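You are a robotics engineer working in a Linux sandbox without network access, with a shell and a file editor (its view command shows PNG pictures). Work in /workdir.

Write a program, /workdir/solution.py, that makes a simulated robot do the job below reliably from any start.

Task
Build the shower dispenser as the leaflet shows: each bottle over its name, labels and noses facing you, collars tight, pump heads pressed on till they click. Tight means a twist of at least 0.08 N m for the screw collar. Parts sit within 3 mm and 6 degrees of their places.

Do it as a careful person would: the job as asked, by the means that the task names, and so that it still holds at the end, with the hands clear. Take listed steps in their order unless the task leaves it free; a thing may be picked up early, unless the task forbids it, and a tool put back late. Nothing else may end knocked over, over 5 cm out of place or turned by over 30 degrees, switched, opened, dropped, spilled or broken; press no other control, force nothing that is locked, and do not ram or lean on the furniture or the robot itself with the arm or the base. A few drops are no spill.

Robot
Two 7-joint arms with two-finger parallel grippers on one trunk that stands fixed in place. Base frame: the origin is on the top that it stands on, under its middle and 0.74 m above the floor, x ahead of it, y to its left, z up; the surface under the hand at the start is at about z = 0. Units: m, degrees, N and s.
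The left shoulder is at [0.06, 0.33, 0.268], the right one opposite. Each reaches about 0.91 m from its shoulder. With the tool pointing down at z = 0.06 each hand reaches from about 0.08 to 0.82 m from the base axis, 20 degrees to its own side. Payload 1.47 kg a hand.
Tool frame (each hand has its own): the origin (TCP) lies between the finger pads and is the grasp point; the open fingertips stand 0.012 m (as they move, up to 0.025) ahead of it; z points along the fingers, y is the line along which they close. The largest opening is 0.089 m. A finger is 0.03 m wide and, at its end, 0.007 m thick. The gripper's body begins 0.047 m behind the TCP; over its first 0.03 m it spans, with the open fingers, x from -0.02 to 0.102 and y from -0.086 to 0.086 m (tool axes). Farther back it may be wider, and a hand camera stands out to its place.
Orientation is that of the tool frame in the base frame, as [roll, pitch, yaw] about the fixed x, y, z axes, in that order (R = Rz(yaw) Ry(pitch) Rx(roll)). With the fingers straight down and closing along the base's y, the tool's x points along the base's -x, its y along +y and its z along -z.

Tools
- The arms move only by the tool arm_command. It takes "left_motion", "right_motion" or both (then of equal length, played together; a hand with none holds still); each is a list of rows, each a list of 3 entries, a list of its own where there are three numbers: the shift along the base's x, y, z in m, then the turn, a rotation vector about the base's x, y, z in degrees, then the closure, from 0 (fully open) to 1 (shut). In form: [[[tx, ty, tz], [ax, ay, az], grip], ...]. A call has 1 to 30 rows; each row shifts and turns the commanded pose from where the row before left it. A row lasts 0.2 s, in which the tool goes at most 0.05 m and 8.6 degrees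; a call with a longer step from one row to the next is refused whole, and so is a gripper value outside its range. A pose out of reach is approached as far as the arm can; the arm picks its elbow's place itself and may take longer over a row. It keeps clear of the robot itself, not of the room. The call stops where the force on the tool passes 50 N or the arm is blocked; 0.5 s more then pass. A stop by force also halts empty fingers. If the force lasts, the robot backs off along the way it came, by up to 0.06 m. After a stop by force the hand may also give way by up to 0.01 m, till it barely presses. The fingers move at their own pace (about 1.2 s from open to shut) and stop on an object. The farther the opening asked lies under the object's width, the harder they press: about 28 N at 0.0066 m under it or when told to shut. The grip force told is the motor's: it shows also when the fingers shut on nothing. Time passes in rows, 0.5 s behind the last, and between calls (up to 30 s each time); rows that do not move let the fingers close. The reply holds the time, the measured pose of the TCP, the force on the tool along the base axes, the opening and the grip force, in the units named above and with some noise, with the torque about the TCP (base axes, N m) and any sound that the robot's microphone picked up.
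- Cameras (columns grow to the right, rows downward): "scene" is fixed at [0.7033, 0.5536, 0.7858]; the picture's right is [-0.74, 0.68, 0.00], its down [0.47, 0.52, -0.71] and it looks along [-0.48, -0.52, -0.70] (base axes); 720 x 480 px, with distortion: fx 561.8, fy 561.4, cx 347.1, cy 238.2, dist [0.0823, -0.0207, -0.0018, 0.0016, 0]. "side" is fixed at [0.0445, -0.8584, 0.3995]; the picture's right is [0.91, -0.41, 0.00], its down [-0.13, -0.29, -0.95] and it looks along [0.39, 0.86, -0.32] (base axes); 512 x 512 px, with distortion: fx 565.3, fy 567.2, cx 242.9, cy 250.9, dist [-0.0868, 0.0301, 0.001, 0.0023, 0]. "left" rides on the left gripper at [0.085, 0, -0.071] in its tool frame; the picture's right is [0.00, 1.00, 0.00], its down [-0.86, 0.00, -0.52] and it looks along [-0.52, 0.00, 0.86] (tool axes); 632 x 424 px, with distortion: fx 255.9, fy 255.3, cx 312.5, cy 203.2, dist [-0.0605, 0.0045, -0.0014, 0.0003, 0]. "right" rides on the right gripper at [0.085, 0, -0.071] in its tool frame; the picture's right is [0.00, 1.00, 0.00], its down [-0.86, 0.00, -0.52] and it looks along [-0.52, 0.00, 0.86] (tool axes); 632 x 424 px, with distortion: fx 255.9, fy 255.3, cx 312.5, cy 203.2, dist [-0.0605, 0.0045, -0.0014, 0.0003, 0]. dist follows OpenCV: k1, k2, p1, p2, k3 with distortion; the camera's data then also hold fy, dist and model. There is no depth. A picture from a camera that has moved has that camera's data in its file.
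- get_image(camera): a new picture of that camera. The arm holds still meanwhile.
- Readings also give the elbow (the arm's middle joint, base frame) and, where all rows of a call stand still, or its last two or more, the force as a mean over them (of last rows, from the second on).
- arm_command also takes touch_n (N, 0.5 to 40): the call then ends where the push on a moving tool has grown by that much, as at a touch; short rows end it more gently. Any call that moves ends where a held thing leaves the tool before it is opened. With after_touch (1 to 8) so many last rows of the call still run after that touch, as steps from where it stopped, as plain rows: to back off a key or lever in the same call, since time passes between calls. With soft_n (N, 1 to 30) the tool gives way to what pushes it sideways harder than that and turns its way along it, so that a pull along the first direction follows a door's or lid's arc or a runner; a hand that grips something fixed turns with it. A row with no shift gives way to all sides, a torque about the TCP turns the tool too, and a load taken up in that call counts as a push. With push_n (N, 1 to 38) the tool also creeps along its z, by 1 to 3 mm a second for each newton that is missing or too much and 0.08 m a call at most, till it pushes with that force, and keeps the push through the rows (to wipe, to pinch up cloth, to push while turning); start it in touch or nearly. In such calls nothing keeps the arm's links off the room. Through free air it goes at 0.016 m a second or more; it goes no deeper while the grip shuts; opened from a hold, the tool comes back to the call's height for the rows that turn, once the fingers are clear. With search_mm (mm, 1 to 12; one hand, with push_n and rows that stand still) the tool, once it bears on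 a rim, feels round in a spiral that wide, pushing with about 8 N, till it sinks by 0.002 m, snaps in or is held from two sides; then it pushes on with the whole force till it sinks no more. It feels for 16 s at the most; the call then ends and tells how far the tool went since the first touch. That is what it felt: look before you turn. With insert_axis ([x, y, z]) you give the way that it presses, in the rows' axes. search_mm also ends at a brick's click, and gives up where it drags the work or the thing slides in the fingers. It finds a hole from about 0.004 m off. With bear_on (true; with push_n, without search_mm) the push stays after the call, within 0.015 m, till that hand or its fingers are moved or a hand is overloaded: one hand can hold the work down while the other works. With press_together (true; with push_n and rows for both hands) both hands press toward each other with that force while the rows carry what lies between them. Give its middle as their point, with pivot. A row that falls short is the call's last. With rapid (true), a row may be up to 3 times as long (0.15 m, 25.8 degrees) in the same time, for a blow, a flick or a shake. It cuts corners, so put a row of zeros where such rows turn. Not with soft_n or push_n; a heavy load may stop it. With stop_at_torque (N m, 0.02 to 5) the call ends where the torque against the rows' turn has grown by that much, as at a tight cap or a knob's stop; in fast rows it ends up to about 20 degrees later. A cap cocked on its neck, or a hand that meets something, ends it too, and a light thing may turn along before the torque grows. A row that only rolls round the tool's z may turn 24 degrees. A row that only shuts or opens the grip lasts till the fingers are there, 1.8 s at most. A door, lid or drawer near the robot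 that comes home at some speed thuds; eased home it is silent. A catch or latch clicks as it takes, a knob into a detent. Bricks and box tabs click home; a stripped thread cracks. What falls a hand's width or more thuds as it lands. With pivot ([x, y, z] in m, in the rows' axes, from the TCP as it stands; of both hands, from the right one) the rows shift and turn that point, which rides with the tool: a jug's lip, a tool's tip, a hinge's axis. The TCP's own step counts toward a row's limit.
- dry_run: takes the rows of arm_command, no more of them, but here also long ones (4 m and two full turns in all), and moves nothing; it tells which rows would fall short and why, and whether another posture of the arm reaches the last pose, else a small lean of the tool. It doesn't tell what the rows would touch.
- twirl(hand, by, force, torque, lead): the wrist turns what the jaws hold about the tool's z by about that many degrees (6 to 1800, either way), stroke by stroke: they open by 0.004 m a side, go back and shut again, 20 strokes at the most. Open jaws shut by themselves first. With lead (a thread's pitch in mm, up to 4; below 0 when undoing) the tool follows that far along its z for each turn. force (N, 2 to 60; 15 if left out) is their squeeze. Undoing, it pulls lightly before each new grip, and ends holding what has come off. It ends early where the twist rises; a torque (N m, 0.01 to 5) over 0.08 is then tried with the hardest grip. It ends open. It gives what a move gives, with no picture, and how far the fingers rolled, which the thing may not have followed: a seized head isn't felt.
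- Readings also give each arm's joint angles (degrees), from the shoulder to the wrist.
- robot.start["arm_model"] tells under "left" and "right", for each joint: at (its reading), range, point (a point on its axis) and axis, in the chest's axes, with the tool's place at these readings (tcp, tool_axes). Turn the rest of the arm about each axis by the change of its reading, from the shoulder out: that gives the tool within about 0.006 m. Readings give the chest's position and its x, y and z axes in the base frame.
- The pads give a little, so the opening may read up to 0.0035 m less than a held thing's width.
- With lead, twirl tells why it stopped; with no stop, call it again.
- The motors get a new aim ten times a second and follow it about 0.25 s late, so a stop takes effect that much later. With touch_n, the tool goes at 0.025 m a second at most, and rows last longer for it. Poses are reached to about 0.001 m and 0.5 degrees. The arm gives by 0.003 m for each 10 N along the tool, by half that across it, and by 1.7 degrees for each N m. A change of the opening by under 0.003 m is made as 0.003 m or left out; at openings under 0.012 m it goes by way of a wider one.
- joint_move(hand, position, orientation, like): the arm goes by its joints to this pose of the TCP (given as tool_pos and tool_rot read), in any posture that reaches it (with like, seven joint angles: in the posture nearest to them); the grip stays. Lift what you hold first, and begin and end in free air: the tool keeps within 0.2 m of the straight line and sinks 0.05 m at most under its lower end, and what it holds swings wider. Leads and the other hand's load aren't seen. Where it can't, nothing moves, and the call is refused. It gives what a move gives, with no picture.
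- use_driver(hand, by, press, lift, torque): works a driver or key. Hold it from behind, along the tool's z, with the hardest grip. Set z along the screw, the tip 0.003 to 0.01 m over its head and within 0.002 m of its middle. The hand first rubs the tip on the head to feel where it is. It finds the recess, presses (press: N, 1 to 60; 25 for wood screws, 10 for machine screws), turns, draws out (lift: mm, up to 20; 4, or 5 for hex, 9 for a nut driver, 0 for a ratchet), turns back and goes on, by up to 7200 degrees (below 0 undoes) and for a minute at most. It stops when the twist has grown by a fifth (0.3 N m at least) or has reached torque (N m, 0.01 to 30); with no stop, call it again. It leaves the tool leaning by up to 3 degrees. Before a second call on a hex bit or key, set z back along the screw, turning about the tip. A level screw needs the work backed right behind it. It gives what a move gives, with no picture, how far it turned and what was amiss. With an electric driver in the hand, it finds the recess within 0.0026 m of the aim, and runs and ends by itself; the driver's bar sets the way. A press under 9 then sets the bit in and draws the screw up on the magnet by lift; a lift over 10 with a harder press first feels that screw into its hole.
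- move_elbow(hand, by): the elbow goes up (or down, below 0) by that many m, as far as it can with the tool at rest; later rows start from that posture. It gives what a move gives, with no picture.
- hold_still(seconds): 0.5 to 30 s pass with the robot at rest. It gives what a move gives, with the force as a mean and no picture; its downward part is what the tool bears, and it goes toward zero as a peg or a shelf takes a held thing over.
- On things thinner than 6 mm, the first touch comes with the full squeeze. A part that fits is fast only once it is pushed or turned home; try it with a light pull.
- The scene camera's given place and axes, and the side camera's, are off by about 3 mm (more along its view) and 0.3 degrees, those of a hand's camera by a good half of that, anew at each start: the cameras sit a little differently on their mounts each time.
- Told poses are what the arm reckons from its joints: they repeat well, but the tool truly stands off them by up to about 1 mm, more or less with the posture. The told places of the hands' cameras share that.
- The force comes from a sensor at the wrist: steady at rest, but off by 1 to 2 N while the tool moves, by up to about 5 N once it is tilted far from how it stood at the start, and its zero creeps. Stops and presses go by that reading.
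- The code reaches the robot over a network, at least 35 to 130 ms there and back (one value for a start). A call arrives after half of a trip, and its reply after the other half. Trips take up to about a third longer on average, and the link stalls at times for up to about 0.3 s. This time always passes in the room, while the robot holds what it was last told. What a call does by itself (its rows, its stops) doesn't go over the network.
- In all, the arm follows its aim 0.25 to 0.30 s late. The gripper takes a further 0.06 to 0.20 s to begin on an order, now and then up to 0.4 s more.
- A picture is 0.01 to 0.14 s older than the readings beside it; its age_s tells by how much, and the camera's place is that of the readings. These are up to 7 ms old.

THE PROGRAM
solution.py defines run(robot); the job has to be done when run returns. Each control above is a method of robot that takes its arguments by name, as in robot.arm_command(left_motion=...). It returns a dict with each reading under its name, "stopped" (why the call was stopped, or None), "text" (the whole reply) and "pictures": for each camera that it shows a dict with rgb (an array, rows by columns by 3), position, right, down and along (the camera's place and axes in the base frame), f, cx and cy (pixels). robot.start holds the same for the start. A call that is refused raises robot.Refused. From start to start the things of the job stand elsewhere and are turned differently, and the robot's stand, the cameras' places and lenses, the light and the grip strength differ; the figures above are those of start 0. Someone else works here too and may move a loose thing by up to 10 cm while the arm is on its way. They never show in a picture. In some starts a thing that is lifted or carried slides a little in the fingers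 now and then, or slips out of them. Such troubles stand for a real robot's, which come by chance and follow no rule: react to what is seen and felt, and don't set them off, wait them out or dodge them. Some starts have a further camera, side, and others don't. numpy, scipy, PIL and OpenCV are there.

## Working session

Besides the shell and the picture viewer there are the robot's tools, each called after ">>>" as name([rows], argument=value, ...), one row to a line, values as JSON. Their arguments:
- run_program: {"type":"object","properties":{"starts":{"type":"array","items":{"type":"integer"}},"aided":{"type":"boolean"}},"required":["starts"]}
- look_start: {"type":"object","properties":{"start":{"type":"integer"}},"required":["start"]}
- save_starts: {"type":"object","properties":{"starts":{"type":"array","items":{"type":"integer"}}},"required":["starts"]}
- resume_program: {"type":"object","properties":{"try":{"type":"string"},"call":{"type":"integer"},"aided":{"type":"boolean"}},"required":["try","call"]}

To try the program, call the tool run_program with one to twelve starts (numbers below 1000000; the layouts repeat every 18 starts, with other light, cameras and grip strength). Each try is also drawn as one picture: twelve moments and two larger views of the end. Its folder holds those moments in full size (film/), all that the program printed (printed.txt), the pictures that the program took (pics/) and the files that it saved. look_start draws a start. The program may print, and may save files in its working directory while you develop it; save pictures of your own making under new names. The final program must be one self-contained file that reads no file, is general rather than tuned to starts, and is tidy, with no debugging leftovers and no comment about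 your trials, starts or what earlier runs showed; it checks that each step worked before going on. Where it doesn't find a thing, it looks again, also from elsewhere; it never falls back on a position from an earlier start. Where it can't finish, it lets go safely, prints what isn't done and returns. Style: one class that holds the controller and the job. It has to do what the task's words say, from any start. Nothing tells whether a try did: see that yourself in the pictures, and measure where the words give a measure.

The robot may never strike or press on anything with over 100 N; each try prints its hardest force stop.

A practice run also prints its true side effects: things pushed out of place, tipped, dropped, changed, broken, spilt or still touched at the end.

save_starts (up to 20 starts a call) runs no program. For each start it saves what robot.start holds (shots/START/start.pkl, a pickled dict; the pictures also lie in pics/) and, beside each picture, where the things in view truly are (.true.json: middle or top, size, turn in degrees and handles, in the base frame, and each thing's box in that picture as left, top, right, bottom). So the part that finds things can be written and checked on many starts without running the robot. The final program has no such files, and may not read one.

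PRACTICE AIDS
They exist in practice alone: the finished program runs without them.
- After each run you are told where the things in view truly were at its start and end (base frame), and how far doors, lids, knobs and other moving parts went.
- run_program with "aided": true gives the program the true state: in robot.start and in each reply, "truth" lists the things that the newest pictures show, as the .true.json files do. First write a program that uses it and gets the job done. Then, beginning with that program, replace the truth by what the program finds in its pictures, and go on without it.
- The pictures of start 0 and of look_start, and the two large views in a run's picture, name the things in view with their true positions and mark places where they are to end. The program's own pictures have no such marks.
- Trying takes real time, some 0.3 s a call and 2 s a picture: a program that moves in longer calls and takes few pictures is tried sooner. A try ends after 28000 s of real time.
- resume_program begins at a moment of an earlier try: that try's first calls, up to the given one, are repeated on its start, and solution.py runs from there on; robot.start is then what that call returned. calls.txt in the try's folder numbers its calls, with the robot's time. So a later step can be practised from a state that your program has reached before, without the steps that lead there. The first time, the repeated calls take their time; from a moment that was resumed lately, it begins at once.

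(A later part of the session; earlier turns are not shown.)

```bash
cd /workdir && cat src/f_see.py src/b_shapes.py
```

```text
    # Seeing

    def picture(self, hand):
        shot = self.robot.get_image(camera=hand)["pictures"][hand]
        told = shift(shot["position"])
        told[:3, :3] = Rotation.from_matrix(np.transpose([shot["right"], shot["down"], shot["along"]])).as_matrix()
        camera = told @ self.trims[hand]
        view = Record(hand=hand, told=told, camera=camera, inward=inverse(camera), dist=np.array(shot["dist"], float),
                      focal=np.array([shot["f"], shot["fy"]]), centre=np.array([shot["cx"], shot["cy"]]),
                      image=cv2.GaussianBlur(shot["rgb"].astype(np.float32), (0, 0), 0.6),
                      arms=self.body(hand)[:1] + self.body(partner(hand)))
        tint = None if self.surveys else table_tint(view)
        self.tints[hand] += [] if tint is None else [tint]
        self.sort_colours(view)
        return view

    def sort_colours(self, view):
        balance = TABLE_TINT / np.median(self.tints[view.hand] or [TABLE_TINT], axis=0)
        view.maps = colour_maps(view.image * balance.astype(np.float32))

    def look_from(self, hand, poses):
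        """Pictures from those of some tool poses that the arm can get to."""
        views = []
        self.park(partner(hand))
        if hand not in self.loads and self.opening(hand) < 0.08:
            self.rise(hand)
            self.jaws(hand, 0.089)
        for pose in poses:
            if self.travel(hand, pose, needed=False):
                views.append(self.picture(hand))
        return views

    def outlook(self, hand, part, azimuth, slant, nearest):
        """The nearest free tool pose with a clear view of a part from some direction, and its posture."""
        place, obstacles = carry(part.pose, part.shape.solids[0].middle), self.obstacles(hand)
        axes = down(azimuth, slant - CAMERA_SLANT)
        sight = (axes @ turn(Y, -CAMERA_SLANT))[:3, 2]
        if blocked(place - 0.3 * sight, place[None], [t for t in self.without(part) if t.slot is None or part is not self.holder])[0]:
            return None
        for distance in np.arange(nearest, 0.36, 0.03):
            pose = shift(place - distance * sight) @ axes @ shift(-CAMERA_PLACE)
            joints = posture(self.arms[hand], pose)
            if joints is not None and self.room(hand, joints, pose, obstacles) > 0.024:
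                return Record(pose=pose, azimuth=azimuth, distance=distance, roll=joints[6])
        return None

    def circle(self, part, hands=None):
        """Close pictures of a part from three sides."""
        nearest = 0.16 + 0.6 * part.shape.radius
        for hand in hands or self.hands_for(middle_of(part)):
            self.park(partner(hand))
            options = [self.outlook(hand, part, azimuth, 36, nearest) for azimuth in range(0, 360, 30)]
            triples = list(itertools.combinations(sorted(filter(None, options), key=lambda o: o.roll), 3))
            if triples:
                best = max(triples, key=lambda three: min(b.roll - a.roll for a, b in itertools.pairwise(three)) ** 0.3
                           / (0.1 + sum(o.distance for o in three)) / (1 + (three[2].roll - three[0].roll) / 700))
                backward = abs(best[2].roll - self.joints(hand)[6]) < abs(best[0].roll - self.joints(hand)[6])
                views = self.look_from(hand, [o.pose for o in best[::-1 if backward else 1]])
                if len(views) > 1:
                    return views
        raise RuntimeError(f"no camera gets a close view of the {part.kind}")

    def survey(self):
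        """Looks over the whole table and finds the things of the job."""
        views = []
        for hand in HANDS:
            self.rise(hand)
        for hand, side in zip(HANDS, (1, -1)):
            height = 0.36 + (0.1 if hand in self.loads else 0)
            views += self.look_from(hand, [shift(x, side * y, height) @ down(side * yaw)
                                           for x, y, yaw in SURVEYS[self.surveys % 2]])
        self.park("right")
        for view in views:
            self.sort_colours(view)
        self.find_things(views)
        self.surveys += 1
        if self.holder is None:
            raise RuntimeError("the holder wasn't found")
        if not self.calibrated:
            self.calibrate(views)

    def find_things(self, views):
        """Keeps the known things that the views still show, and searches for the others."""
        held = [load.thing for load in self.loads.values()]
        for thing in [t for t in self.without(*held) if t.kind in COUNTS and t.slot is None]:
            again = try_pose(thing.kind, thing.pose, views_of(middle_of(thing), views, 8), self.without(thing))
            if again.quality < max(LEAST_QUALITY[thing.kind], 0.6 * thing.seen):
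                self.things = self.without(thing)
            else:
                self.move(thing, again.pose)
        for kind, count in COUNTS.items():
            missing = count - sum(thing.kind == kind for thing in self.things)
            if missing:
                for thing in self.candidates(kind, views, missing)[:missing]:
                    self.adopt(thing, views)
            if kind == "bottle board" and not self.calibrated:
                flat = [thing for thing in self.things if thing.kind in FLAT[:3]]
                if flat:
                    fit(flat, views, self.things, [LEVEL] * len(flat), (4, 3, 2, 2), trims=self.trims)

    def candidates(self, kind, views, wanted):
        """Things of a kind that the views show, the likeliest first."""
        known = [thing for thing in self.things if kind != "holder" or thing.slot is None]
        found = []
        for pose in stored_poses(kind, known):
            if gap([t for t in known if t.kind == kind], carry(pose, SHAPES[kind].solids[0].middle[None]))[0] > 0.005:
                found.append(try_pose(kind, pose, views_of(pose[:3, 3], views, 8), known))
        found = [thing for thing in found if thing.quality > LEAST_QUALITY[kind]]
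        if len(found) < wanted:
            decoys = [middle_of(decoy) for decoy in self.decoys if decoy.kind == kind]
            for thing in search(kind, views, known + found, wanted - len(found) + len(decoys)):
                thing.quality *= 0.75 ** sum(np.linalg.norm(middle_of(thing) - place) < 0.025 for place in decoys)
                found += [thing] * bool(thing.quality > LEAST_QUALITY[kind])
        return sorted(found, key=lambda thing: -thing.quality)

    def adopt(self, thing, views):
        thing.seen = thing.quality
        if thing.kind == "holder":
            face_forward(thing, views, self.things)
            if self.holder:
                self.move(self.holder, thing.pose)
            self.holder = thing
        self.things.append(thing)

    def move(self, thing, pose):
        """Notes a thing's new pose; what sits in the holder goes along with it."""
        for part in self.things if thing is self.holder else ():
            if part.slot is not None:
                part.pose = pose @ inverse(thing.pose) @ part.pose
        thing.pose = pose

    def calibrate(self, views):
        """Finds how the cameras sit on the hands, and which side of the holder bears the names."""
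        for hand in HANDS:
            views = views + self.circle(self.holder, [hand])
        things = [thing for thing in self.things if thing.kind in FLAT[:3] + ("green", "brown", "bar")]
        fit(things, views, self.things, [LEVEL if thing.kind in FLAT else FREE for thing in things], (4, 3, 2, 2, 2),
            trims=self.trims)
        if not face_forward(self.holder, views, self.without(self.holder)):
            raise RuntimeError("the names on the holder can't be made out")
        self.calibrated = True

    def study(self, part):
        """Measures a loose part from close by, following it if it has been moved."""
        known = self.without(part)
        for _ in range(3):
            views, before = self.circle(part), middle_of(part)
            for view in views:
                hide(view, known)
            place = carry(part.pose, part.shape.solids[0].middle)
            found = polish(best_near(part.kind, place, views, known, [part.pose]), views, known)
            if found.quality < LEAST_QUALITY[part.kind] + 0.05:
                found = max([found] + search(part.kind, views, known), key=lambda thing: thing.quality)
            if found.quality < LEAST_QUALITY[part.kind]:
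                break
            part.pose, part.quality = found.pose, found.quality
            if np.linalg.norm(middle_of(part) - before) < 0.04:
                self.settle(part, views)
                if part.kind in BOTTLES and part.pose[2, 2] > 0.9:
                    part.sure = self.read_label(part, views)
                return
        self.things = known
        self.decoys.append(part)
        raise RuntimeError(f"a {part.kind} isn't where it seemed to be")

    def settle(self, part, views):
        """Sets a part plumb where the pictures allow that as well."""
        flip = turn(X, 180 * (part.pose[2, 2] < 0))
        pivot = shift(part.shape.middle * Z) @ flip
        plumb = new_thing(part.kind, upright(part.pose @ pivot) @ inverse(pivot))
        if angle(plumb.pose[:3, 2], part.pose[:3, 2]) < 0.12 / part.shape.radius:
            quality = fit([plumb], views, self.without(part), [spread(5, 5, 5, 0.05, 0.05, 10)], (3, 2, 2))[0]
            if quality > 0.92 * part.quality:
                part.pose = plumb.pose

    def read_label(self, bottle, views):
        """Finds the labelled face of a standing bottle; tells whether that is sure."""
        hand, views, yaw = views[0].hand, list(views), heading(bottle.pose[:3, 0])
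        options = [self.outlook(hand, bottle, yaw + side, 52, 0.19) or self.outlook(hand, bottle, yaw + side + 25, 48, 0.19)
                   or self.outlook(hand, bottle, yaw + side - 25, 48, 0.19) for side in SQUARE]
        for option in sorted(filter(None, options), key=lambda o: o.roll * -np.sign(self.joints(hand)[6])):
            if face_forward(bottle, views, self.without(bottle), 2.5):
                break
            views += self.look_from(hand, [option.pose])
        return face_forward(bottle, views, self.without(bottle))

    def check(self, thing, views, prior, reaches=(6, 4, 3, 2, 2), least=0.17):
        """Measures a thing anew, which has to be about where it was."""
        again = new_thing(thing.kind, thing.pose)
        if fit([again], views, self.without(thing), [prior], reaches)[0] < least:
            raise RuntimeError(f"the {thing.kind} isn't where it was")
        self.move(thing, again.pose)

    def check_load(self, hand, views):
        """Measures how a part sits in the fingers; it may have slid or turned in them."""
        load, tool, trials = self.loads[hand], self.tool(hand), []
        part, spin = load.thing, 6 if load.thing.kind == "head" else 0.5
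        for slide in (None, 0, 0.004, 0.008, 0.013):
            thing = new_thing(part.kind, moved(part.pose, -(slide or 0) * Z))
            prior = spread(0.6, 0.3, 0.6, 0.5, 1.5, spin) if slide is None else spread(3, 0.4, 3, 0.7, 6, spin)
            thing.quality = fit([thing], views, self.without(part), [prior], (5, 4, 3, 2, 2) if slide is None else (10, 7, 5, 3, 2, 2), tool)[0]
            trials.append((thing.quality * (1.15 if slide is None else 1), thing.pose))
        quality, part.pose = max(trials, key=lambda trial: trial[0])
        load.offset = inverse(tool) @ part.pose
        return quality

def bottle_shape(colour):
    body = solid(colour, ring(0, 21, 21, 5), ring(3, 23, 23, 7), ring(96, 23, 23, 7), ring(102, 20, 20, 8),
                 ring(107, 13))
    return shape([body, prism(colour, 106, 135, 10.8)], [mouth(ring(135, 8.5))], symmetry=4)


@functools.cache
def hand_shape(opening):
    """Gripper and wrist in the tool frame, at an opening in whole millimetres."""
    half, tip = opening / 2, fingertip(opening * MM) / MM
    pieces = []
    for side in (1, -1):
        pieces += [
            solid("black", ring(tip, 15, 3.5, y=side * (half + 3.5)), ring(tip - 10, 15, 3.5, y=side * (half + 3.5)),
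                  ring(tip - 24, 15, 7.5, y=side * (half + 7.5)), ring(tip - 37, 15, 7.5, y=side * (half + 7.5))),
            solid("black", ring(tip - 37, 15, 8, y=side * (half + 9)), ring(tip - 61, 15, 16, y=side * (half + 20)),
                  ring(tip - 76, 8, 26, y=side * (half + 24)))]
    pieces += [solid("white", ring(-46, 21, 40), ring(-59, 27, 54), ring(-90, 33, 55), ring(-150, 40, 55, 30)),
               prism("white", -125, -79, 18, 21, x=-44), prism("black", -106, -60, 22, 18, x=93),
               solid("black", ring(-128, 12, 12, x=42), ring(-85, 12, 12, x=80)),
               prism("white", -188, -150, 41, 58, 38), prism("white", -300, -185, 46)]
    return shape(pieces)


def fingertip(opening):
    """How far the fingertips stand ahead of the TCP."""
    return np.sqrt(0.055 ** 2 - (opening / 2 - 0.009) ** 2) - 0.030


BOTTLES = ("green", "cream", "brown")
POCKETS = np.array([-66, 0, 66])
SHAPES = {
    "holder": shape([prism("slate", 0, 35, 125, 45, 1)]
                    + [prism("steel", z0, z1, r, x=x) for x in (-110, 110) for z0, z1, r in ((35, 121, 6), (121, 135, 4))],
                    [mouth(ring(35, 24, 24, x=x)) for x in POCKETS], symmetry=2),
    **{colour: bottle_shape(colour) for colour in BOTTLES},
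    "bar": shape([prism("wood", 0, 8, 122, 20)], [mouth(ring(8, 12.2, x=x)) for x in POCKETS]
                 + [mouth(ring(8, 4.8, x=x)) for x in (-110, 110)], symmetry=2),
    "pump": shape([prism("black", 2, 14, 7), prism("black", 14, 33.5, 4), prism("white", 0, 2, 11),
                   prism("white", -30, 0, 7.5), prism("white", -118, -30, 2.5)], symmetry=0),
    "collar": shape([solid("gold", ring(0, 15.7), ring(21.5, 15.7), ring(23, 14.5))],
                    [mouth(ring(23, 7.5)), mouth(ring(0, 12), -Z)], symmetry=0),
    "head": shape([solid("black", ring(12, 12), ring(20.5, 12), ring(22, 10.5)), prism("black", 0, 12, 8),
                   solid("black", ring(14.2, 2, 16, 2, y=-26), ring(17, 3.4, 16.5, 3, y=-26.5), ring(19.8, 2, 15, 2, y=-25)),
                   prism("black", 10, 15, 3, y=-40)], [mouth(ring(0, 4.2), -Z)]),
    "bottle board": shape([prism("board", 0, 8, 135, 80)]
                          + [prism("wood", 8, 16, 3, 26, x=x, y=-45) for x in (-33, 33)]),
    "pump board": shape([prism("board", 0, 8, 95, 100), prism("wood", 120, 130, 90, 20, y=70)]
                        + [prism("wood", 8, 120, 5, 20, x=x, y=70) for x in (-85, 85)]),
    "leaflet": shape([solid("white", ring(2, 210, 2, y=-94), ring(265, 210, 2, y=94)), prism("white", 0, 3, 210, 96)]),
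    "column": shape([prism("white", 0, 15, 66), prism("white", 15, 200, 55), prism("white", 200, 350, 66)]),
    "limb": shape([prism("white", -60, 340, 60)]),
    "mast": shape([prism("white", 0, 45, 48), prism("black", 45, 130, 56), prism("black", 130, 800, 28)]),
}
FLAT = ("holder", "bottle board", "pump board", "leaflet")
DARK_IN_PLACES = ("black", "slate", "steel", "wood", "gold", "white") + BOTTLES
LOOK_ALIKE = {"black": DARK_IN_PLACES, "dark": DARK_IN_PLACES, "slate": ("black",), "cream": ("white", "wood"), "white": ("cream",)}
CHANCE = np.random.default_rng(1)
LOW, ANY = (0.02,), (0.015, 0.03, 0.05, 0.075, 0.11)
SIGNS = {
    "leaflet": [("white", 0.15, (0.03, 0.08), 4)], "holder": [("slate", 0.09, LOW, 2)],
    "pump board": [("board", 0.14, LOW, 6)], "bottle board": [("board", 0.1, LOW, 6)],
    "bar": [("dark", 0.024, (0.01, 0.022), 8)], "green": [("green", 0.046, ANY, 2)], "brown": [("brown", 0.046, ANY, 4)],
    "cream": [("cream", 0.046, ANY, 6), ("dark", 0.017, (0.138,), 3)], "pump": [("black", 0.014, ANY, 6)],
    "collar": [("gold", 0.032, ANY, 7)], "head": [("black", 0.024, ANY, 7)],
}
TABLE = ((0.06, 0.76), (-0.62, 0.62))


def project(view, points):
    """Pixel places of points in a view."""
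    local = carry(view.inward, points)
    flat = local[..., :2] / np.maximum(local[..., 2:], 1e-3)
    x, y = flat[..., 0], flat[..., 1]
    square = np.minimum(x * x + y * y, 3.0)
    k1, k2, p1, p2, k3 = view.dist
    gain = 1 + square * (k1 + square * (k2 + square * k3)) + 2 * (p1 * y + p2 * x)
    return (flat * gain[..., None] + square[..., None] * np.array([p2, p1])) * view.focal + view.centre


def in_picture(view, pixels, border=2):
    return ((pixels > border) & (pixels < np.array(view.image.shape[1::-1]) - 1 - border)).all(-1)


def sample(image, pixels):
    """Image values at a table of pixel places."""
    return cv2.remap(image, pixels.astype(np.float32), None, cv2.INTER_LINEAR,
                     borderMode=cv2.BORDER_REPLICATE).astype(np.float32)


def pierce(piece, origin, rays):
    """At which multiple of each ray it enters a solid; infinite where it misses."""
    depth = np.full(len(rays), np.inf)
    toward = piece.middle - origin
    along = unit(rays) @ toward
    close = (toward @ toward - along ** 2 < piece.radius ** 2) & (along > -piece.radius)
    if close.any():
        slope = rays[close] @ piece.planes[:, :3].T + 1e-15
        cross = -(piece.planes[:, :3] @ origin + piece.planes[:, 3]) / slope
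        enter, leave = np.where(slope < 0, cross, 0).max(1), np.where(slope > 0, cross, np.inf).min(1)
        depth[close] = np.where((enter < leave) & (enter > 0), enter, np.inf)
    return depth


def blocked(eye, points, things):
    """Which points some things hide from an eye."""
    hidden = np.zeros(len(points), bool)
    for thing in things:
        frame = inverse(thing.pose)
        for piece in thing.shape.solids:
            hidden |= pierce(piece, carry(frame, eye), (points - eye) @ frame[:3, :3].T) < 0.99
    return hidden


def gap(things, points, reach=0.03):
    """Distance of each point from the nearest thing, up to the reach; below zero inside."""
    distance = np.full(len(points), reach)
    for thing in things:
        local = carry(inverse(thing.pose), points)
        near = np.flatnonzero(np.linalg.norm(local - thing.shape.middle, axis=1) < thing.shape.radius + reach)
        for piece in thing.shape.solids if len(near) else ():
            close = near[np.linalg.norm(local[near] - piece.middle, axis=1) < piece.radius + reach]
            outside = (local[close] @ piece.planes[:, :3].T + piece.planes[:, 3]).max(1, initial=-1)
            distance[close] = np.minimum(distance[close], outside)
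    return distance


def clearance(movers, obstacles, reach=0.03):
    """Least distance of some things from the table and from other things, up to the reach."""
    least = reach
    for mover in movers:
        skin = carry(mover.pose, mover.shape.skin)
        least = min(least, skin[:, 2].min())
        for other in obstacles:
            if np.linalg.norm(middle_of(other) - middle_of(mover)) < other.shape.radius + mover.shape.radius + least:
                ahead = gap([other], skin, reach).min()
                least = min(least, ahead)
                if ahead < reach:
                    least = min(least, gap([mover], carry(other.pose, other.shape.skin), reach).min())
            if least < -0.004:
                return least
    return least


def middle_of(thing):
    return carry(thing.pose, thing.shape.middle)


def outline(thing, view, others):
    """Points on a thing's visible outline: place, outward direction in the picture, colour inside."""
    to_camera = view.inward @ thing.pose
    eye = inverse(to_camera)[:3, 3]
    pieces = thing.shape.solids + [m for m in thing.shape.mouths if unit(eye - m.middle) @ m.facing > 0.25]
    points, normals, owners = [], [], []
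    for index, piece in enumerate(pieces):
        local = carry(to_camera, piece.corners)
        if local[:, 2].min() < 0.01:
            continue
        flat = local[:, :2] / local[:, 2:] * view.focal
        order = cv2.convexHull(flat.astype(np.float32), returnPoints=False).ravel()
        order = np.r_[order, order[0]]
        sides = np.diff(flat[order], axis=0)
        run = np.r_[0, np.cumsum(np.linalg.norm(sides, axis=1))]
        count = int(np.clip(run[-1] / 3, 6, 110))
        at = np.interp((np.arange(count) + 0.5) / count * run[-1], run, np.arange(len(run)))
        side = at.astype(int)
        first, second = piece.corners[order[side]], piece.corners[order[side + 1]]
        points.append(first + (second - first) * (at - side)[:, None])
        normals.append(unit(sides[side][:, ::-1] * [1, -1]))
        owners.append(np.full(count, index))
    if not points:
        return np.zeros((0, 3)), np.zeros((0, 2)), np.zeros(0, str)
    points, normals, owners = carry(thing.pose, np.vstack(points)), np.vstack(normals), np.concatenate(owners)
    colours = np.array([piece.colour for piece in pieces])[owners]
    local = carry(view.inward, points)
    beside = local + 1.5 * np.c_[normals / view.focal, np.zeros(len(local))] * local[:, 2:]
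    keep = in_picture(view, project(view, points), 5)
    for other in [thing] + others:
        frame = inverse(view.inward @ other.pose)
        for index, piece in enumerate(other.shape.solids):
            depth = pierce(piece, frame[:3, 3], beside @ frame[:3, :3].T)
            hidden = (depth < 0.985) | (np.isfinite(depth) & (colours == piece.colour))
            keep &= ~hidden | ((owners == index) & (other is thing))
    return points[keep], normals[keep], colours[keep]
```

```bash
cd /workdir && cat src/a_geom.py src/c_fit.py dev.py lg.sh mk.sh
```

```text
"""Builds the shower dispenser: holder, bottles, locking bar, pumps, collars and pump heads.

Every thing is modelled as a few convex solids. The same solids give the outlines that are fitted to
the hand cameras' pictures and the clearances by which grasps and paths are chosen.
"""
import functools
import itertools
from types import SimpleNamespace as Record

import cv2
import numpy as np
from scipy import ndimage
from scipy.spatial import ConvexHull
from scipy.spatial.transform import Rotation

MM = 0.001
HANDS = ("left", "right")
X, Y, Z = np.eye(3)


def shift(*offset):
    """Transform that moves by a vector."""
    frame = np.eye(4)
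    frame[:3, 3] = np.ravel(offset)
    return frame


def turn(axis, degrees=1.0):
    """Transform that turns about an axis through the origin."""
    frame = np.eye(4)
    frame[:3, :3] = cv2.Rodrigues(np.asarray(axis, float) * np.radians(degrees))[0]
    return frame


def inverse(frame):
    return np.linalg.inv(frame)


def carry(frame, points):
    """Points, given in a frame, in the axes that the frame is given in."""
    return np.asarray(points) @ frame[:3, :3].T + frame[:3, 3]


def unit(vectors):
    return vectors / np.maximum(np.linalg.norm(vectors, axis=-1, keepdims=True), 1e-12)


def angle(a, b):
    return np.degrees(np.arccos(np.clip(unit(a) @ unit(b), -1, 1)))


def wrap(degrees):
    return (degrees + 180) % 360 - 180


def heading(vector):
    return np.degrees(np.arctan2(vector[1], vector[0]))


def change(start, end):
    """Shift (m) and rotation vector (degrees) from one frame to another."""
    spin = Rotation.from_matrix(end[:3, :3] @ start[:3, :3].T).as_rotvec(degrees=True)
    return end[:3, 3] - start[:3, 3], spin


def moved(frame, offset=(0, 0, 0), spin=(0, 0, 0)):
    """A frame shifted along the base axes and turned about its own origin."""
    result = turn(spin) @ frame
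    result[:3, 3] = frame[:3, 3] + offset
    return result


def upright(frame):
    """The frame with its z axis set plumb."""
    plumb = moved(frame, spin=unit(np.cross(frame[:3, 2], Z)) * angle(frame[:3, 2], Z))
    return shift(frame[:3, 3]) @ turn(Z, heading(plumb[:3, 0]))


def down(yaw, pitch=0.0):
    """Tool axes with the fingers down, the camera looking toward the yaw, tipped forward by the pitch."""
    return turn(Z, yaw) @ turn(Y, 180 - pitch)


def along(origin, direction):
    """A frame at a point with its z axis in a direction."""
    return shift(origin) @ turn(unit(np.cross(Z, direction) + 1e-9 * X), angle(Z, direction))


def ring(z, a, b=None, corner=0.0, x=0.0, y=0.0):
    """Level circle of radius a, or rectangle of half sides a and b, from millimetres."""
    if b is None:
        b = corner = a
    step = 15 if a == corner else 30
    cos, sin = (f(np.radians(np.arange(step / 2, 360, step))) for f in (np.cos, np.sin))
    across, along = [np.sign(w) * (half - corner) + 1.005 * corner * w for w, half in ((cos, a), (sin, b))]
    return np.unique(np.c_[across + x, along + y, np.full(len(cos), z)], axis=0) * MM


def solid(colour, *rings):
    """Convex hull of some rings."""
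    corners = np.vstack(rings)
    hull = ConvexHull(corners)
    middle = (corners.min(0) + corners.max(0)) / 2
    return Record(colour=colour, corners=corners, middle=middle, faces=corners[hull.simplices], area=hull.area,
                  planes=np.unique(hull.equations.round(7), axis=0),
                  radius=np.linalg.norm(corners - middle, axis=1).max())


def strew(piece, count):
    """Points spread over a solid's faces, most of them near its edges."""
    chance = np.random.default_rng(0)
    faces = piece.faces
    area = np.linalg.norm(np.cross(faces[:, 1] - faces[:, 0], faces[:, 2] - faces[:, 0]), axis=1)
    picked = faces[np.searchsorted(np.cumsum(area), (np.arange(count) + 0.5) / count * area.sum())]
    return np.einsum("nk,nkj->nj", chance.dirichlet((0.3, 0.3, 0.3), count), picked)


def prism(colour, z0, z1, *section, **place):
    return solid(colour, ring(z0, *section, **place), ring(z1, *section, **place))


def mouth(rim, facing=Z):
    """Rim of a dark opening, seen from the side that it faces."""
    return Record(colour="hole", corners=rim, middle=rim.mean(0), facing=facing)


def shape(solids, mouths=(), symmetry=1):
    corners = np.vstack([s.corners for s in solids])
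    middle = (corners.min(0) + corners.max(0)) / 2
    skin = np.vstack([corners] + [strew(s, int(np.clip(s.area / 0.008 ** 2, 10, 300))) for s in solids])
    return Record(solids=solids, mouths=list(mouths), symmetry=symmetry, corners=corners, skin=skin,
                  middle=middle, radius=np.linalg.norm(corners - middle, axis=1).max())


def find_edges(view, points, normals, colours, reach):
    """How many pixels outward the picture's edge lies from each outline point, and how sure that is."""
    steps = np.arange(-reach - 2, reach + 2.1, 0.5)
    line = project(view, points)[:, None] + steps[:, None] * normals[:, None]
    profile = sample(view.image, line)
    slope = np.linalg.norm(profile[:, 2:] - profile[:, :-2], axis=2)[:, 2:-2]
    own = np.ones(line.shape[:2])
    for colour in set(colours) & set(view.maps):
        own[colours == colour] = sample(view.maps[colour], line[colours == colour]) / 255
    inside, outside = own[:, :-8], own[:, 8:]
    known = np.isin(colours, list(view.maps))[:, None]
    match = np.where(known, 0.12 + inside * (1 - 0.8 * outside), 0.6)
    before, here, after = slope[:, :-2], slope[:, 1:-1], slope[:, 2:]
    merit = np.tanh(here / 2.5 / np.sqrt(profile.mean(2)[:, 4:-4] + 20)) * match * (here >= before) * (here >= after)
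    best = np.argmax(merit * np.exp(-0.5 * (steps[4:-4] / reach) ** 2), axis=1)
    before, here, after, merit = (a[np.arange(len(best)), best] for a in (before, here, after, merit))
    peak = 0.25 * (after - before) / np.maximum(2 * here - before - after, 1e-6)
    return steps[4:-4][best] + np.clip(peak, -0.25, 0.25), merit


def leverage(view, points, normals, frame):
    """Pixels that outline points move outward for each shift along and turn about a frame's axes."""
    local = carry(view.inward, points)
    pull = normals * view.focal / local[:, 2:]
    pull = np.c_[pull, -(pull * local[:, :2]).sum(1) / local[:, 2]] @ view.inward[:3, :3]
    return np.c_[pull @ frame[:3, :3], np.cross(points - frame[:3, 3], pull) @ frame[:3, :3]]


def twist(values):
    return shift(values[:3]) @ turn(np.degrees(values[3:]))


def spread(*values):
    """Prior deviations of a pose from three millimetres and three degrees."""
    return np.r_[np.array(values[:3]) * MM, np.radians(values[3:])]


FREE = spread(15, 15, 15, 20, 20, 20)
LEVEL = spread(30, 30, 0.05, 0.02, 0.02, 20)
MOUNT = spread(2, 2, 2, 0.25, 0.25, 0.25)


def fit(things, views, others, priors, reaches=(6, 4, 3, 2, 2), axes=None, trims=None):
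    """Moves things till their outlines lie on the pictures' edges; with trims, the cameras too.

    A prior holds along the given axes, else along the base axes through the thing's middle.
    """
    frames = [shift(middle_of(t)) if axes is None else axes for t in things]
    origins = [t.pose for t in things]
    weights = np.concatenate(list(priors) + [MOUNT] * 2) ** -2.0
    state = np.zeros(len(weights))
    mounts = dict(trims or {})
    for reach in reaches:
        rows, misses, merits, owners = [], [], [], []
        for (index, thing), view in itertools.product(enumerate(things), views):
            points, normals, colours = outline(thing, view, [o for o in others + view.arms if o is not thing])
            if len(points) < 5:
                continue
            miss, merit = find_edges(view, points, normals, colours, reach)
            row = np.zeros((len(points), len(state)))
            row[:, 6 * index:6 * index + 6] = leverage(view, points, normals, frames[index])
            if trims:
                column = 6 * (len(things) + HANDS.index(view.hand))
                row[:, column:column + 6] = -leverage(view, points, normals, view.camera)
            rows.append(row), misses.append(miss), merits.append(merit), owners.append(np.full(len(miss), index))
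        if not rows:
            return [0.0] * len(things)
        rows, misses, merits, owners = (np.concatenate(a) for a in (rows, misses, merits, owners))
        step = np.zeros(len(state))
        for scale in reach * np.array([0.8, 0.5, 0.3, 0.3]):
            trust = merits / (1 + ((misses - rows @ step) / scale) ** 2) ** 2
            step = np.linalg.solve(rows.T * trust @ rows + np.diag(weights), rows.T @ (trust * misses) - weights * state)
        state += step
        for index, thing in enumerate(things):
            thing.pose = frames[index] @ twist(state[6 * index:6 * index + 6]) @ inverse(frames[index]) @ origins[index]
        if trims:
            for hand, values in zip(HANDS, state[-12:].reshape(2, 6)):
                trims[hand] = mounts[hand] @ twist(values)
            for view in views:
                view.camera = view.told @ trims[view.hand]
                view.inward = inverse(view.camera)
    agreement = merits * np.exp(-0.5 * ((misses - rows @ step) / 0.8) ** 2)
    return [agreement[owners == index].sum() / ((owners == index).sum() + 10) for index in range(len(things))]




# ---- development logging (not part of the final program)
import pickle, time, traceback, copy, os
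np.set_printoptions(linewidth=200, precision=1, suppress=True)
KIND={'slate holder':'holder','square green bottle':'green','square cream bottle':'cream','square brown bottle':'brown','locking bar':'bar','dip-tube pump':'pump','screw collar':'collar','pump head':'head','dispenser leaflet':'leaflet','pump board':'pump board','bottle board':'bottle board'}
class Spy:
    def __init__(s, robot):
        s.r=robot; s.start=robot.start; s.Refused=robot.Refused; s.truth=[]; s.n=0; s.t=0; s.f=open('log.txt','w'); s.depth=0; s.shot=None
    def log(s,*a):
        print(f'{s.n:4d} {s.t:5.0f} '+' '*s.depth+' '.join(str(x) for x in a),file=s.f,flush=True)
    def __getattr__(s,name):
        def go(**k):
            s.n+=1
            try: r=getattr(s.r,name)(**k)
            except s.Refused as e:
                s.log('REFUSED',name,str(e)[:200]); raise
            if name=='get_image':
                T=r.get('truth') or []; s.truth=T['things'] if isinstance(T,dict) else T; s.shot=r['pictures'][k['camera']]['rgb']
            elif name!='dry_run':
                s.t=r['time']; h=k.get('hand') or ('left' if 'left_motion' in k else 'right')
                extra=[l for l in r['text'].split('\n') if l and not l.startswith(('left','right','chest','time','stopped','truth'))]
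                opt={a:b for a,b in k.items() if a not in('left_motion','right_motion','hand','position','orientation','like','insert_axis')}
                s.log('.',name[:5],h[0],opt or '','p',np.array(r[h+'_tool_pos'])*1e3,'F',np.array(r[h+'_force']),'o %.1f'%(r[h+'_opening']*1e3),(r['stopped'] or '')[:90],' | '.join(extra)[:300])
            return r
        return go
def show(t,spy=None):
    s=f'{t.kind} {middle_of(t)*1e3} y{heading(t.pose[:3,0]):.1f} t{angle(t.pose[:3,2],Z):.1f} q{t.quality:.2f}'
    c=[o for o in (spy.truth if spy else []) if KIND.get(o['name'])==t.kind and 'centre' in o]
    if c:
        o=min(c,key=lambda o:np.linalg.norm(middle_of(t)-o['centre']))
        s+=f" ERR {(middle_of(t)-o['centre'])*1e3} dy{wrap(heading(t.pose[:3,0])-o.get('yaw',0)) if t.shape.symmetry else 0:.1f} truetilt {o.get('tilt')}"
    return s
def brief(a,spy=None):
    if isinstance(a,Record) and hasattr(a,'quality'): return show(a,spy)
    if isinstance(a,Record) and hasattr(a,'grip'): return f"way({getattr(a,'hand','')} fin={a.final} open={a.opening:.3f} cost={getattr(a,'cost',0):.1f} dir={a.grip.frame[:3,2]*10})"
    if isinstance(a,(str,int,bool)): return str(a)
    if isinstance(a,float): return f'{a:.3f}'
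    return ''
class Dev(Dispenser):
    def picture(s,hand):
        v=Dispenser.picture(s,hand); v.n=s.robot.n; v.truth=s.robot.truth; os.makedirs('views',exist_ok=True)
        d={k:x for k,x in vars(v).items() if k not in('maps','image','arms')}
        d.update(jpg=cv2.imencode('.png',s.robot.shot)[1],tool=s.tool(hand),open=s.opening(hand),tint=np.median(s.tints[hand] or [TABLE_TINT],axis=0),
                 arms=[(a.kind,a.pose,s.opening(hand if i==0 else partner(hand))) for i,a in enumerate(v.arms)],state=state(s))
        pickle.dump(d,open(f'views/{v.n}.pkl','wb')); s.robot.log('. picture',hand[0]); return v
def state(s):
    ix=lambda t:next((i for i,o in enumerate(s.things) if o is t),None)
    return dict(things=[{k:copy.copy(x) for k,x in vars(t).items() if k!='shape'} for t in s.things],holder=ix(s.holder),trims=dict(s.trims),tints=copy.deepcopy(s.tints),closure=dict(s.closure),
                loads={h:{**vars(l),'thing':ix(l.thing)} for h,l in s.loads.items()},surveys=s.surveys,calibrated=s.calibrated,now={k:x for k,x in s.now.items() if k not in('pictures','text','truth')})
def traced(name):
    f=getattr(Dispenser,name)
    def g(s,*a,**k):
        spy=s.robot; t0=time.process_time(); quiet=name in('check','check_load','adopt','settle','read_label','way_to_grip','holder_grip','push_home')
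        if not quiet: spy.log('>',name,*[x for x in map(brief,a) if x]); pickle.dump(state(s),open(f'state_{name}.pkl','wb'))
        before=[(x.pose.copy()) for x in a if isinstance(x,Record) and hasattr(x,'quality')]
        if name=='check_load': before=[s.loads[a[0]].offset.copy()]
        spy.depth+=1
        try: r=f(s,*a,**k)
        except RuntimeError as e:
            if not hasattr(e,'told'): e.told=1; spy.log('!!',name,e); pickle.dump(state(s),open(f'state_fail{spy.n}.pkl','wb'))
            raise
        finally: spy.depth-=1
        cpu=f'cpu{time.process_time()-t0:.0f}'
        if name=='check_load': l=s.loads[a[0]]; d=change(before[0],l.offset); spy.log('<',name,f'q{r:.2f} d',d[0]*1e3,d[1],show(l.thing,spy))
        elif name=='check': d=change(before[0],a[0].pose); spy.log('<',name,'d',d[0]*1e3,d[1],f'q{LASTQ[0]:.2f}',show(a[0],spy))
        elif name in('calibrate','find_things'): spy.log('<',name,cpu,*[f'{h} {change(np.eye(4),t)[0]*1e3} {change(np.eye(4),t)[1]*10}' for h,t in s.trims.items()])
        elif name in('study','adopt','read_label','tighten'): spy.log('<',name,cpu,show(a[0],spy),r if r is not None else '')
        elif name in('way_to_grip','push_home'): spy.log('<',name,cpu,brief(r))
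        elif name=='holder_grip': spy.log('<',name,cpu,r[0],r[2],'of',len(a[0]),'end',a[0][-1][:2,3]*1e3)
        return r
    setattr(Dev,name,g)
for name in 'survey find_things adopt calibrate study read_label check check_load way_to_grip take set_down hand_over holder_grip slide_holder insert push_home tighten press do_step'.split():
    if hasattr(Dispenser,name): traced(name)
LASTQ=[0]; _fit=fit
def fit(*a,**k):
    r=_fit(*a,**k); LASTQ[0]=r[0]; return r
def run(robot):
    spy=Spy(robot); t0=time.time()
    try: Dev(spy).run()
    except Exception:
        spy.log('CRASH',traceback.format_exc()); print(traceback.format_exc()[-500:])
    spy.log('END real %.0f cpu %.0f'%(time.time()-t0,time.process_time()))
# sh lg.sh run pattern before after [width]
grep -v picture runs/$1/log.txt | sed 's/  */ /g;s/: the force on the tool.*//;s/arm_c //;s/truetilt/tt/;s/{.touch_n.: \([0-9]\)}/T\1/;s/\. / /g' | grep -m${6:-1} -B$3 -A$4 -- "$2" | cut -c1-${5:-150}
# sh mk.sh [final|extra.py] : builds solution.py (with dev logging unless 'final')
cd /workdir
cat src/a_geom.py src/b_colour.py src/b_shapes.py src/c_fit.py src/c_search.py src/c_print.py src/d_arm.py src/e_motion.py src/f_see.py src/g_job.py > plain.py
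if [ "$1" = final ]; then cp plain.py solution.py; else cat plain.py dev.py $1 > solution.py; fi
python -c "import ast;ast.parse(open('/workdir/solution.py').read())" && wc -l plain.py
```

```bash
cd /workdir; cat mock.py t1.py m.sh st.py; ls runs
```

```text
import sys,time
from core import *
class Fake:
    class Refused(Exception): pass
    def __init__(s):
        s.start=pickle.load(open('/workdir/shots/0/start.pkl','rb')); s.now=dict(s.start); s.arms={h:arm_model(s.start,h) for h in HANDS}; s.t=0
    def put(s,h,T,j):
        s.now=dict(s.now); s.now[h+'_tool_pos']=T[:3,3].copy(); s.now[h+'_tool_rot']=Rotation.from_matrix(T[:3,:3]).as_euler('xyz',degrees=True); s.now[h+'_joint angles']=j; s.now['stopped']=None; s.now['text']='click'
    def tool(s,h):
        T=shift(s.now[h+'_tool_pos']); T[:3,:3]=Rotation.from_euler('xyz',s.now[h+'_tool_rot'],degrees=True).as_matrix(); return T
    def arm_command(s,**k):
        h='left' if 'left_motion' in k else 'right'; T=s.tool(h); j=np.array(s.now[h+'_joint angles'],float)
        for o,sp,g in k[h+'_motion']:
            T=moved(T,o,sp); j2=posture(s.arms[h],T,j); s.t+=.2
            if j2 is None: s.bad=getattr(s,'bad',0)+1
            else: j=j2
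        s.put(h,T,j); s.now[h+'_opening']=max(.089*(1-g),s.width); s.t+=.7; return s.now
    def joint_move(s,hand,position,orientation,like):
        T=shift(position); T[:3,:3]=Rotation.from_euler('xyz',orientation,degrees=True).as_matrix(); s.t+=1+abs(np.array(like)-s.now[hand+'_joint angles']).max()/55; s.put(hand,T,np.array(like)); return s.now
    def twirl(s,**k): s.now['stopped']='twist'; s.t+=60; return s.now
    width=0
class M(Dispenser):
    def picture(s,h): s.robot.t+=2; return Record(hand=h)
    def check(s,*a,**k): pass
    def check_load(s,*a,**k): pass
    def survey(s):
        if s.surveys: raise SystemError('resurvey')
        for h in HANDS: s.rise(h)
        for k in (0,1):
          for hand, side in zip(HANDS, (1, -1)): assert len(s.look_from(hand, [shift(x, side * y, .36) @ down(side * yaw) for x, y, yaw in SURVEYS[k]]))==5
        s.park('right'); s.things+=s.T; s.holder=[t for t in s.T if t.kind=='holder'][0]; s.surveys=1
        for h in HANDS: s.circle(s.holder,[h])
    def study(s,p): s.circle(p); p.sure=p.kind not in BOTTLES or p.pose[2,2]>.9
    def close_on(s,h,p,w): s.robot.width=w.grip.width; Dispenser.close_on(s,h,p,w); s.robot.width=0; s.robot.width=min(w.grip.width,.013)
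    def let_go(s,h):
        Dispenser.let_go(s,h)
    def slide_holder(s,path):
        s.robot.width=.017; h,f,c=s.holder_grip(path); s.say+=f' H{h[0]}{c}/{len(path)}'; Dispenser.slide_holder(s,path); s.robot.width=0
    def way_to_grip(s,p):
        t0=time.time(); w=Dispenser.way_to_grip(s,p); s.say+=(f" {p.kind[:2]}{w.hand[0].upper()}{w.cost:.0f}"+('' if w.final else '*') if w else f' {p.kind[:2]}NONE')+(f'[{time.time()-t0:.0f}s]' if time.time()-t0>3 else ''); return w
    def set_down(s,h):
        p=s.loads[h].thing; r=s.loads[h].grip.rest; Dispenser.set_down(s,h); p.pose[2,3]=0 if r is None else r[2,3]; s.say+='s' if r is None else 'P'
if __name__=='__main__':
  for n in map(int,sys.argv[1:]):
    m=M(Fake()); m.T=fitted(n)[0]; m.say=''; t0=time.time()
    try: m.run()
    except SystemError: pass
    print(n,m.say,f'bad {getattr(m.robot,"bad",0)} sim {m.robot.t:.0f} cpu {time.time()-t0:.0f}',flush=True)
from mock import *
import collections,warnings; warnings.simplefilter('ignore')
def why(m,p):
    print('  part',p.kind,middle_of(p)*1e3,'z',p.pose[:3,2]*10,'near',[(t.kind,round(clearance([Record(shape=p.shape,pose=moved(p.pose,.0*Z))],[t],.05)*1e3)) for t in m.without(p) if 0 ] )
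    o=m.without(p)
    for h in m.hands_for(middle_of(p)):
        rows=[]
        for g in GRIPS[p.kind]:
            tool=p.pose@g.frame
            if angle(tool[:3,2],-Z)>=62: continue
            j=posture(m.arms[h],tool)
            if j is None: rows.append((-9,'ik')); continue
            H=new_hand(tool,g.width+.006); sk=carry(tool,H.shape.skin)
            c=min([(sk[:,2].min(),'table')]+[(min(gap([t],sk).min(),gap([H],carry(t.pose,t.shape.skin)).min()),t.kind) for t in o])
            f=m.forearm_room(h,j,o)
            w=m.approach(h,p,g); nxt=''
            if w: nxt='seat' if g.final and m.seating(h,p,inverse(g.frame)) is not None else 'noseat'
            rows.append((round(c[0]*1e3,1),c[1],f'fin{int(g.final)} t{angle(tool[:3,2],-Z):.0f} f{f*1e3:.0f} back{m.stance(h,tool@shift(0,0,-.07),g.width+.02,m.things)*1e3:.0f} {nxt}'))
        print('  ',h,len(rows),'ik',sum(r[1]=='ik' for r in rows),sorted([r for r in rows if r[1]!='ik'],reverse=True)[:3])
class W(M):
    def way_to_grip(s,p):
        w=M.way_to_grip(s,p)
        if not w: why(s,p)
        return w
    def travel(s,h,goal,needed=True):
        try: return M.travel(s,h,goal,needed)
        except RuntimeError:
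            j=posture(s.arms[h],goal); ob=s.obstacles(h); print('  travel',h,s.tool(h)[:3,3]*1e3,s.joints(h),goal[:3,3]*1e3,j,[x[0] for x in s.shafts(h,s.tool(h),s.joints(h),ob)],j is not None and [x[0] for x in s.shafts(h,goal,j,ob)]); raise
for n in map(int,sys.argv[1:]):
    m=W(Fake()); m.T=fitted(n)[0]; m.say=''; t0=time.time()
    try: m.run()
    except SystemError: pass
    print(n,m.say,f'bad {getattr(m.robot,"bad",0)} sim {m.robot.t:.0f} cpu {time.time()-t0:.0f}',flush=True)
(python t1.py 22 23 28 29 33 > /tmp/a 2>&1) & (python t1.py 24 30 31 32 35 > /tmp/b 2>&1); wait; cat /tmp/a /tmp/b | sed 's/np.float64//g;s/ near \[\]//' | grep -v "is built" | cut -c1-270
from mock import *
import warnings; warnings.simplefilter('ignore')
def restore(m,st):
    m.things=things_of(st); m.holder=m.things[st['holder']] if st['holder'] is not None else None; m.trims=st['trims']; m.tints=st['tints']; m.closure=st['closure']; m.surveys=st['surveys']; m.calibrated=st['calibrated']
    m.loads={h:Record(**{**l,'thing':m.things[l['thing']]}) for h,l in st['loads'].items()}; m.now=st['now']; return m
def load(path):
    m=restore(M(Fake()),pickle.load(open('/workdir/runs/'+path,'rb'))); m.robot.now=m.now; m.say=''; return m
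def why(m,p,n=4):
    o=m.without(p); print('part',p.kind,middle_of(p)*1e3,'z',p.pose[:3,2]*10,'x',p.pose[:3,0]*10)
    for h in m.hands_for(middle_of(p)):
        rows=[]
        for g in GRIPS[p.kind]:
            tool=p.pose@g.frame
            if angle(tool[:3,2],-Z)>=62: continue
            j=posture(m.arms[h],tool)
            if j is None: continue
            H=new_hand(tool,g.width+.006); sk=carry(tool,H.shape.skin)
            c=min([(sk[:,2].min(),'table')]+[(min(gap([t],sk).min(),gap([H],carry(t.pose,t.shape.skin)).min()),t.kind) for t in o])
            w=m.approach(h,p,g); nxt=''
            if w: nxt=str(bool(m.detour(h,p,inverse(g.frame),None)))
            rows.append((float(round(c[0]*1e3,1)),c[1],f'f{int(g.final)} t{angle(tool[:3,2],-Z):.0f} rel{angle(g.frame[:3,2],-Z):.0f} b{m.stance(h,tool@shift(0,0,-.07),g.width+.02,m.things)*1e3:.0f} {nxt}'))
        print(' ',h,len(rows),sorted(rows,reverse=True)[:n])
002_start1
003_start0
004_start0
005_start0
006_start0
007_start0
008_start3
008_start4
008_start5
009_start22
009_start23
009_start24
009_start28
009_start29
009_start30
009_start31
009_start32
009_start33
009_start35
010_start1
010_start2
```

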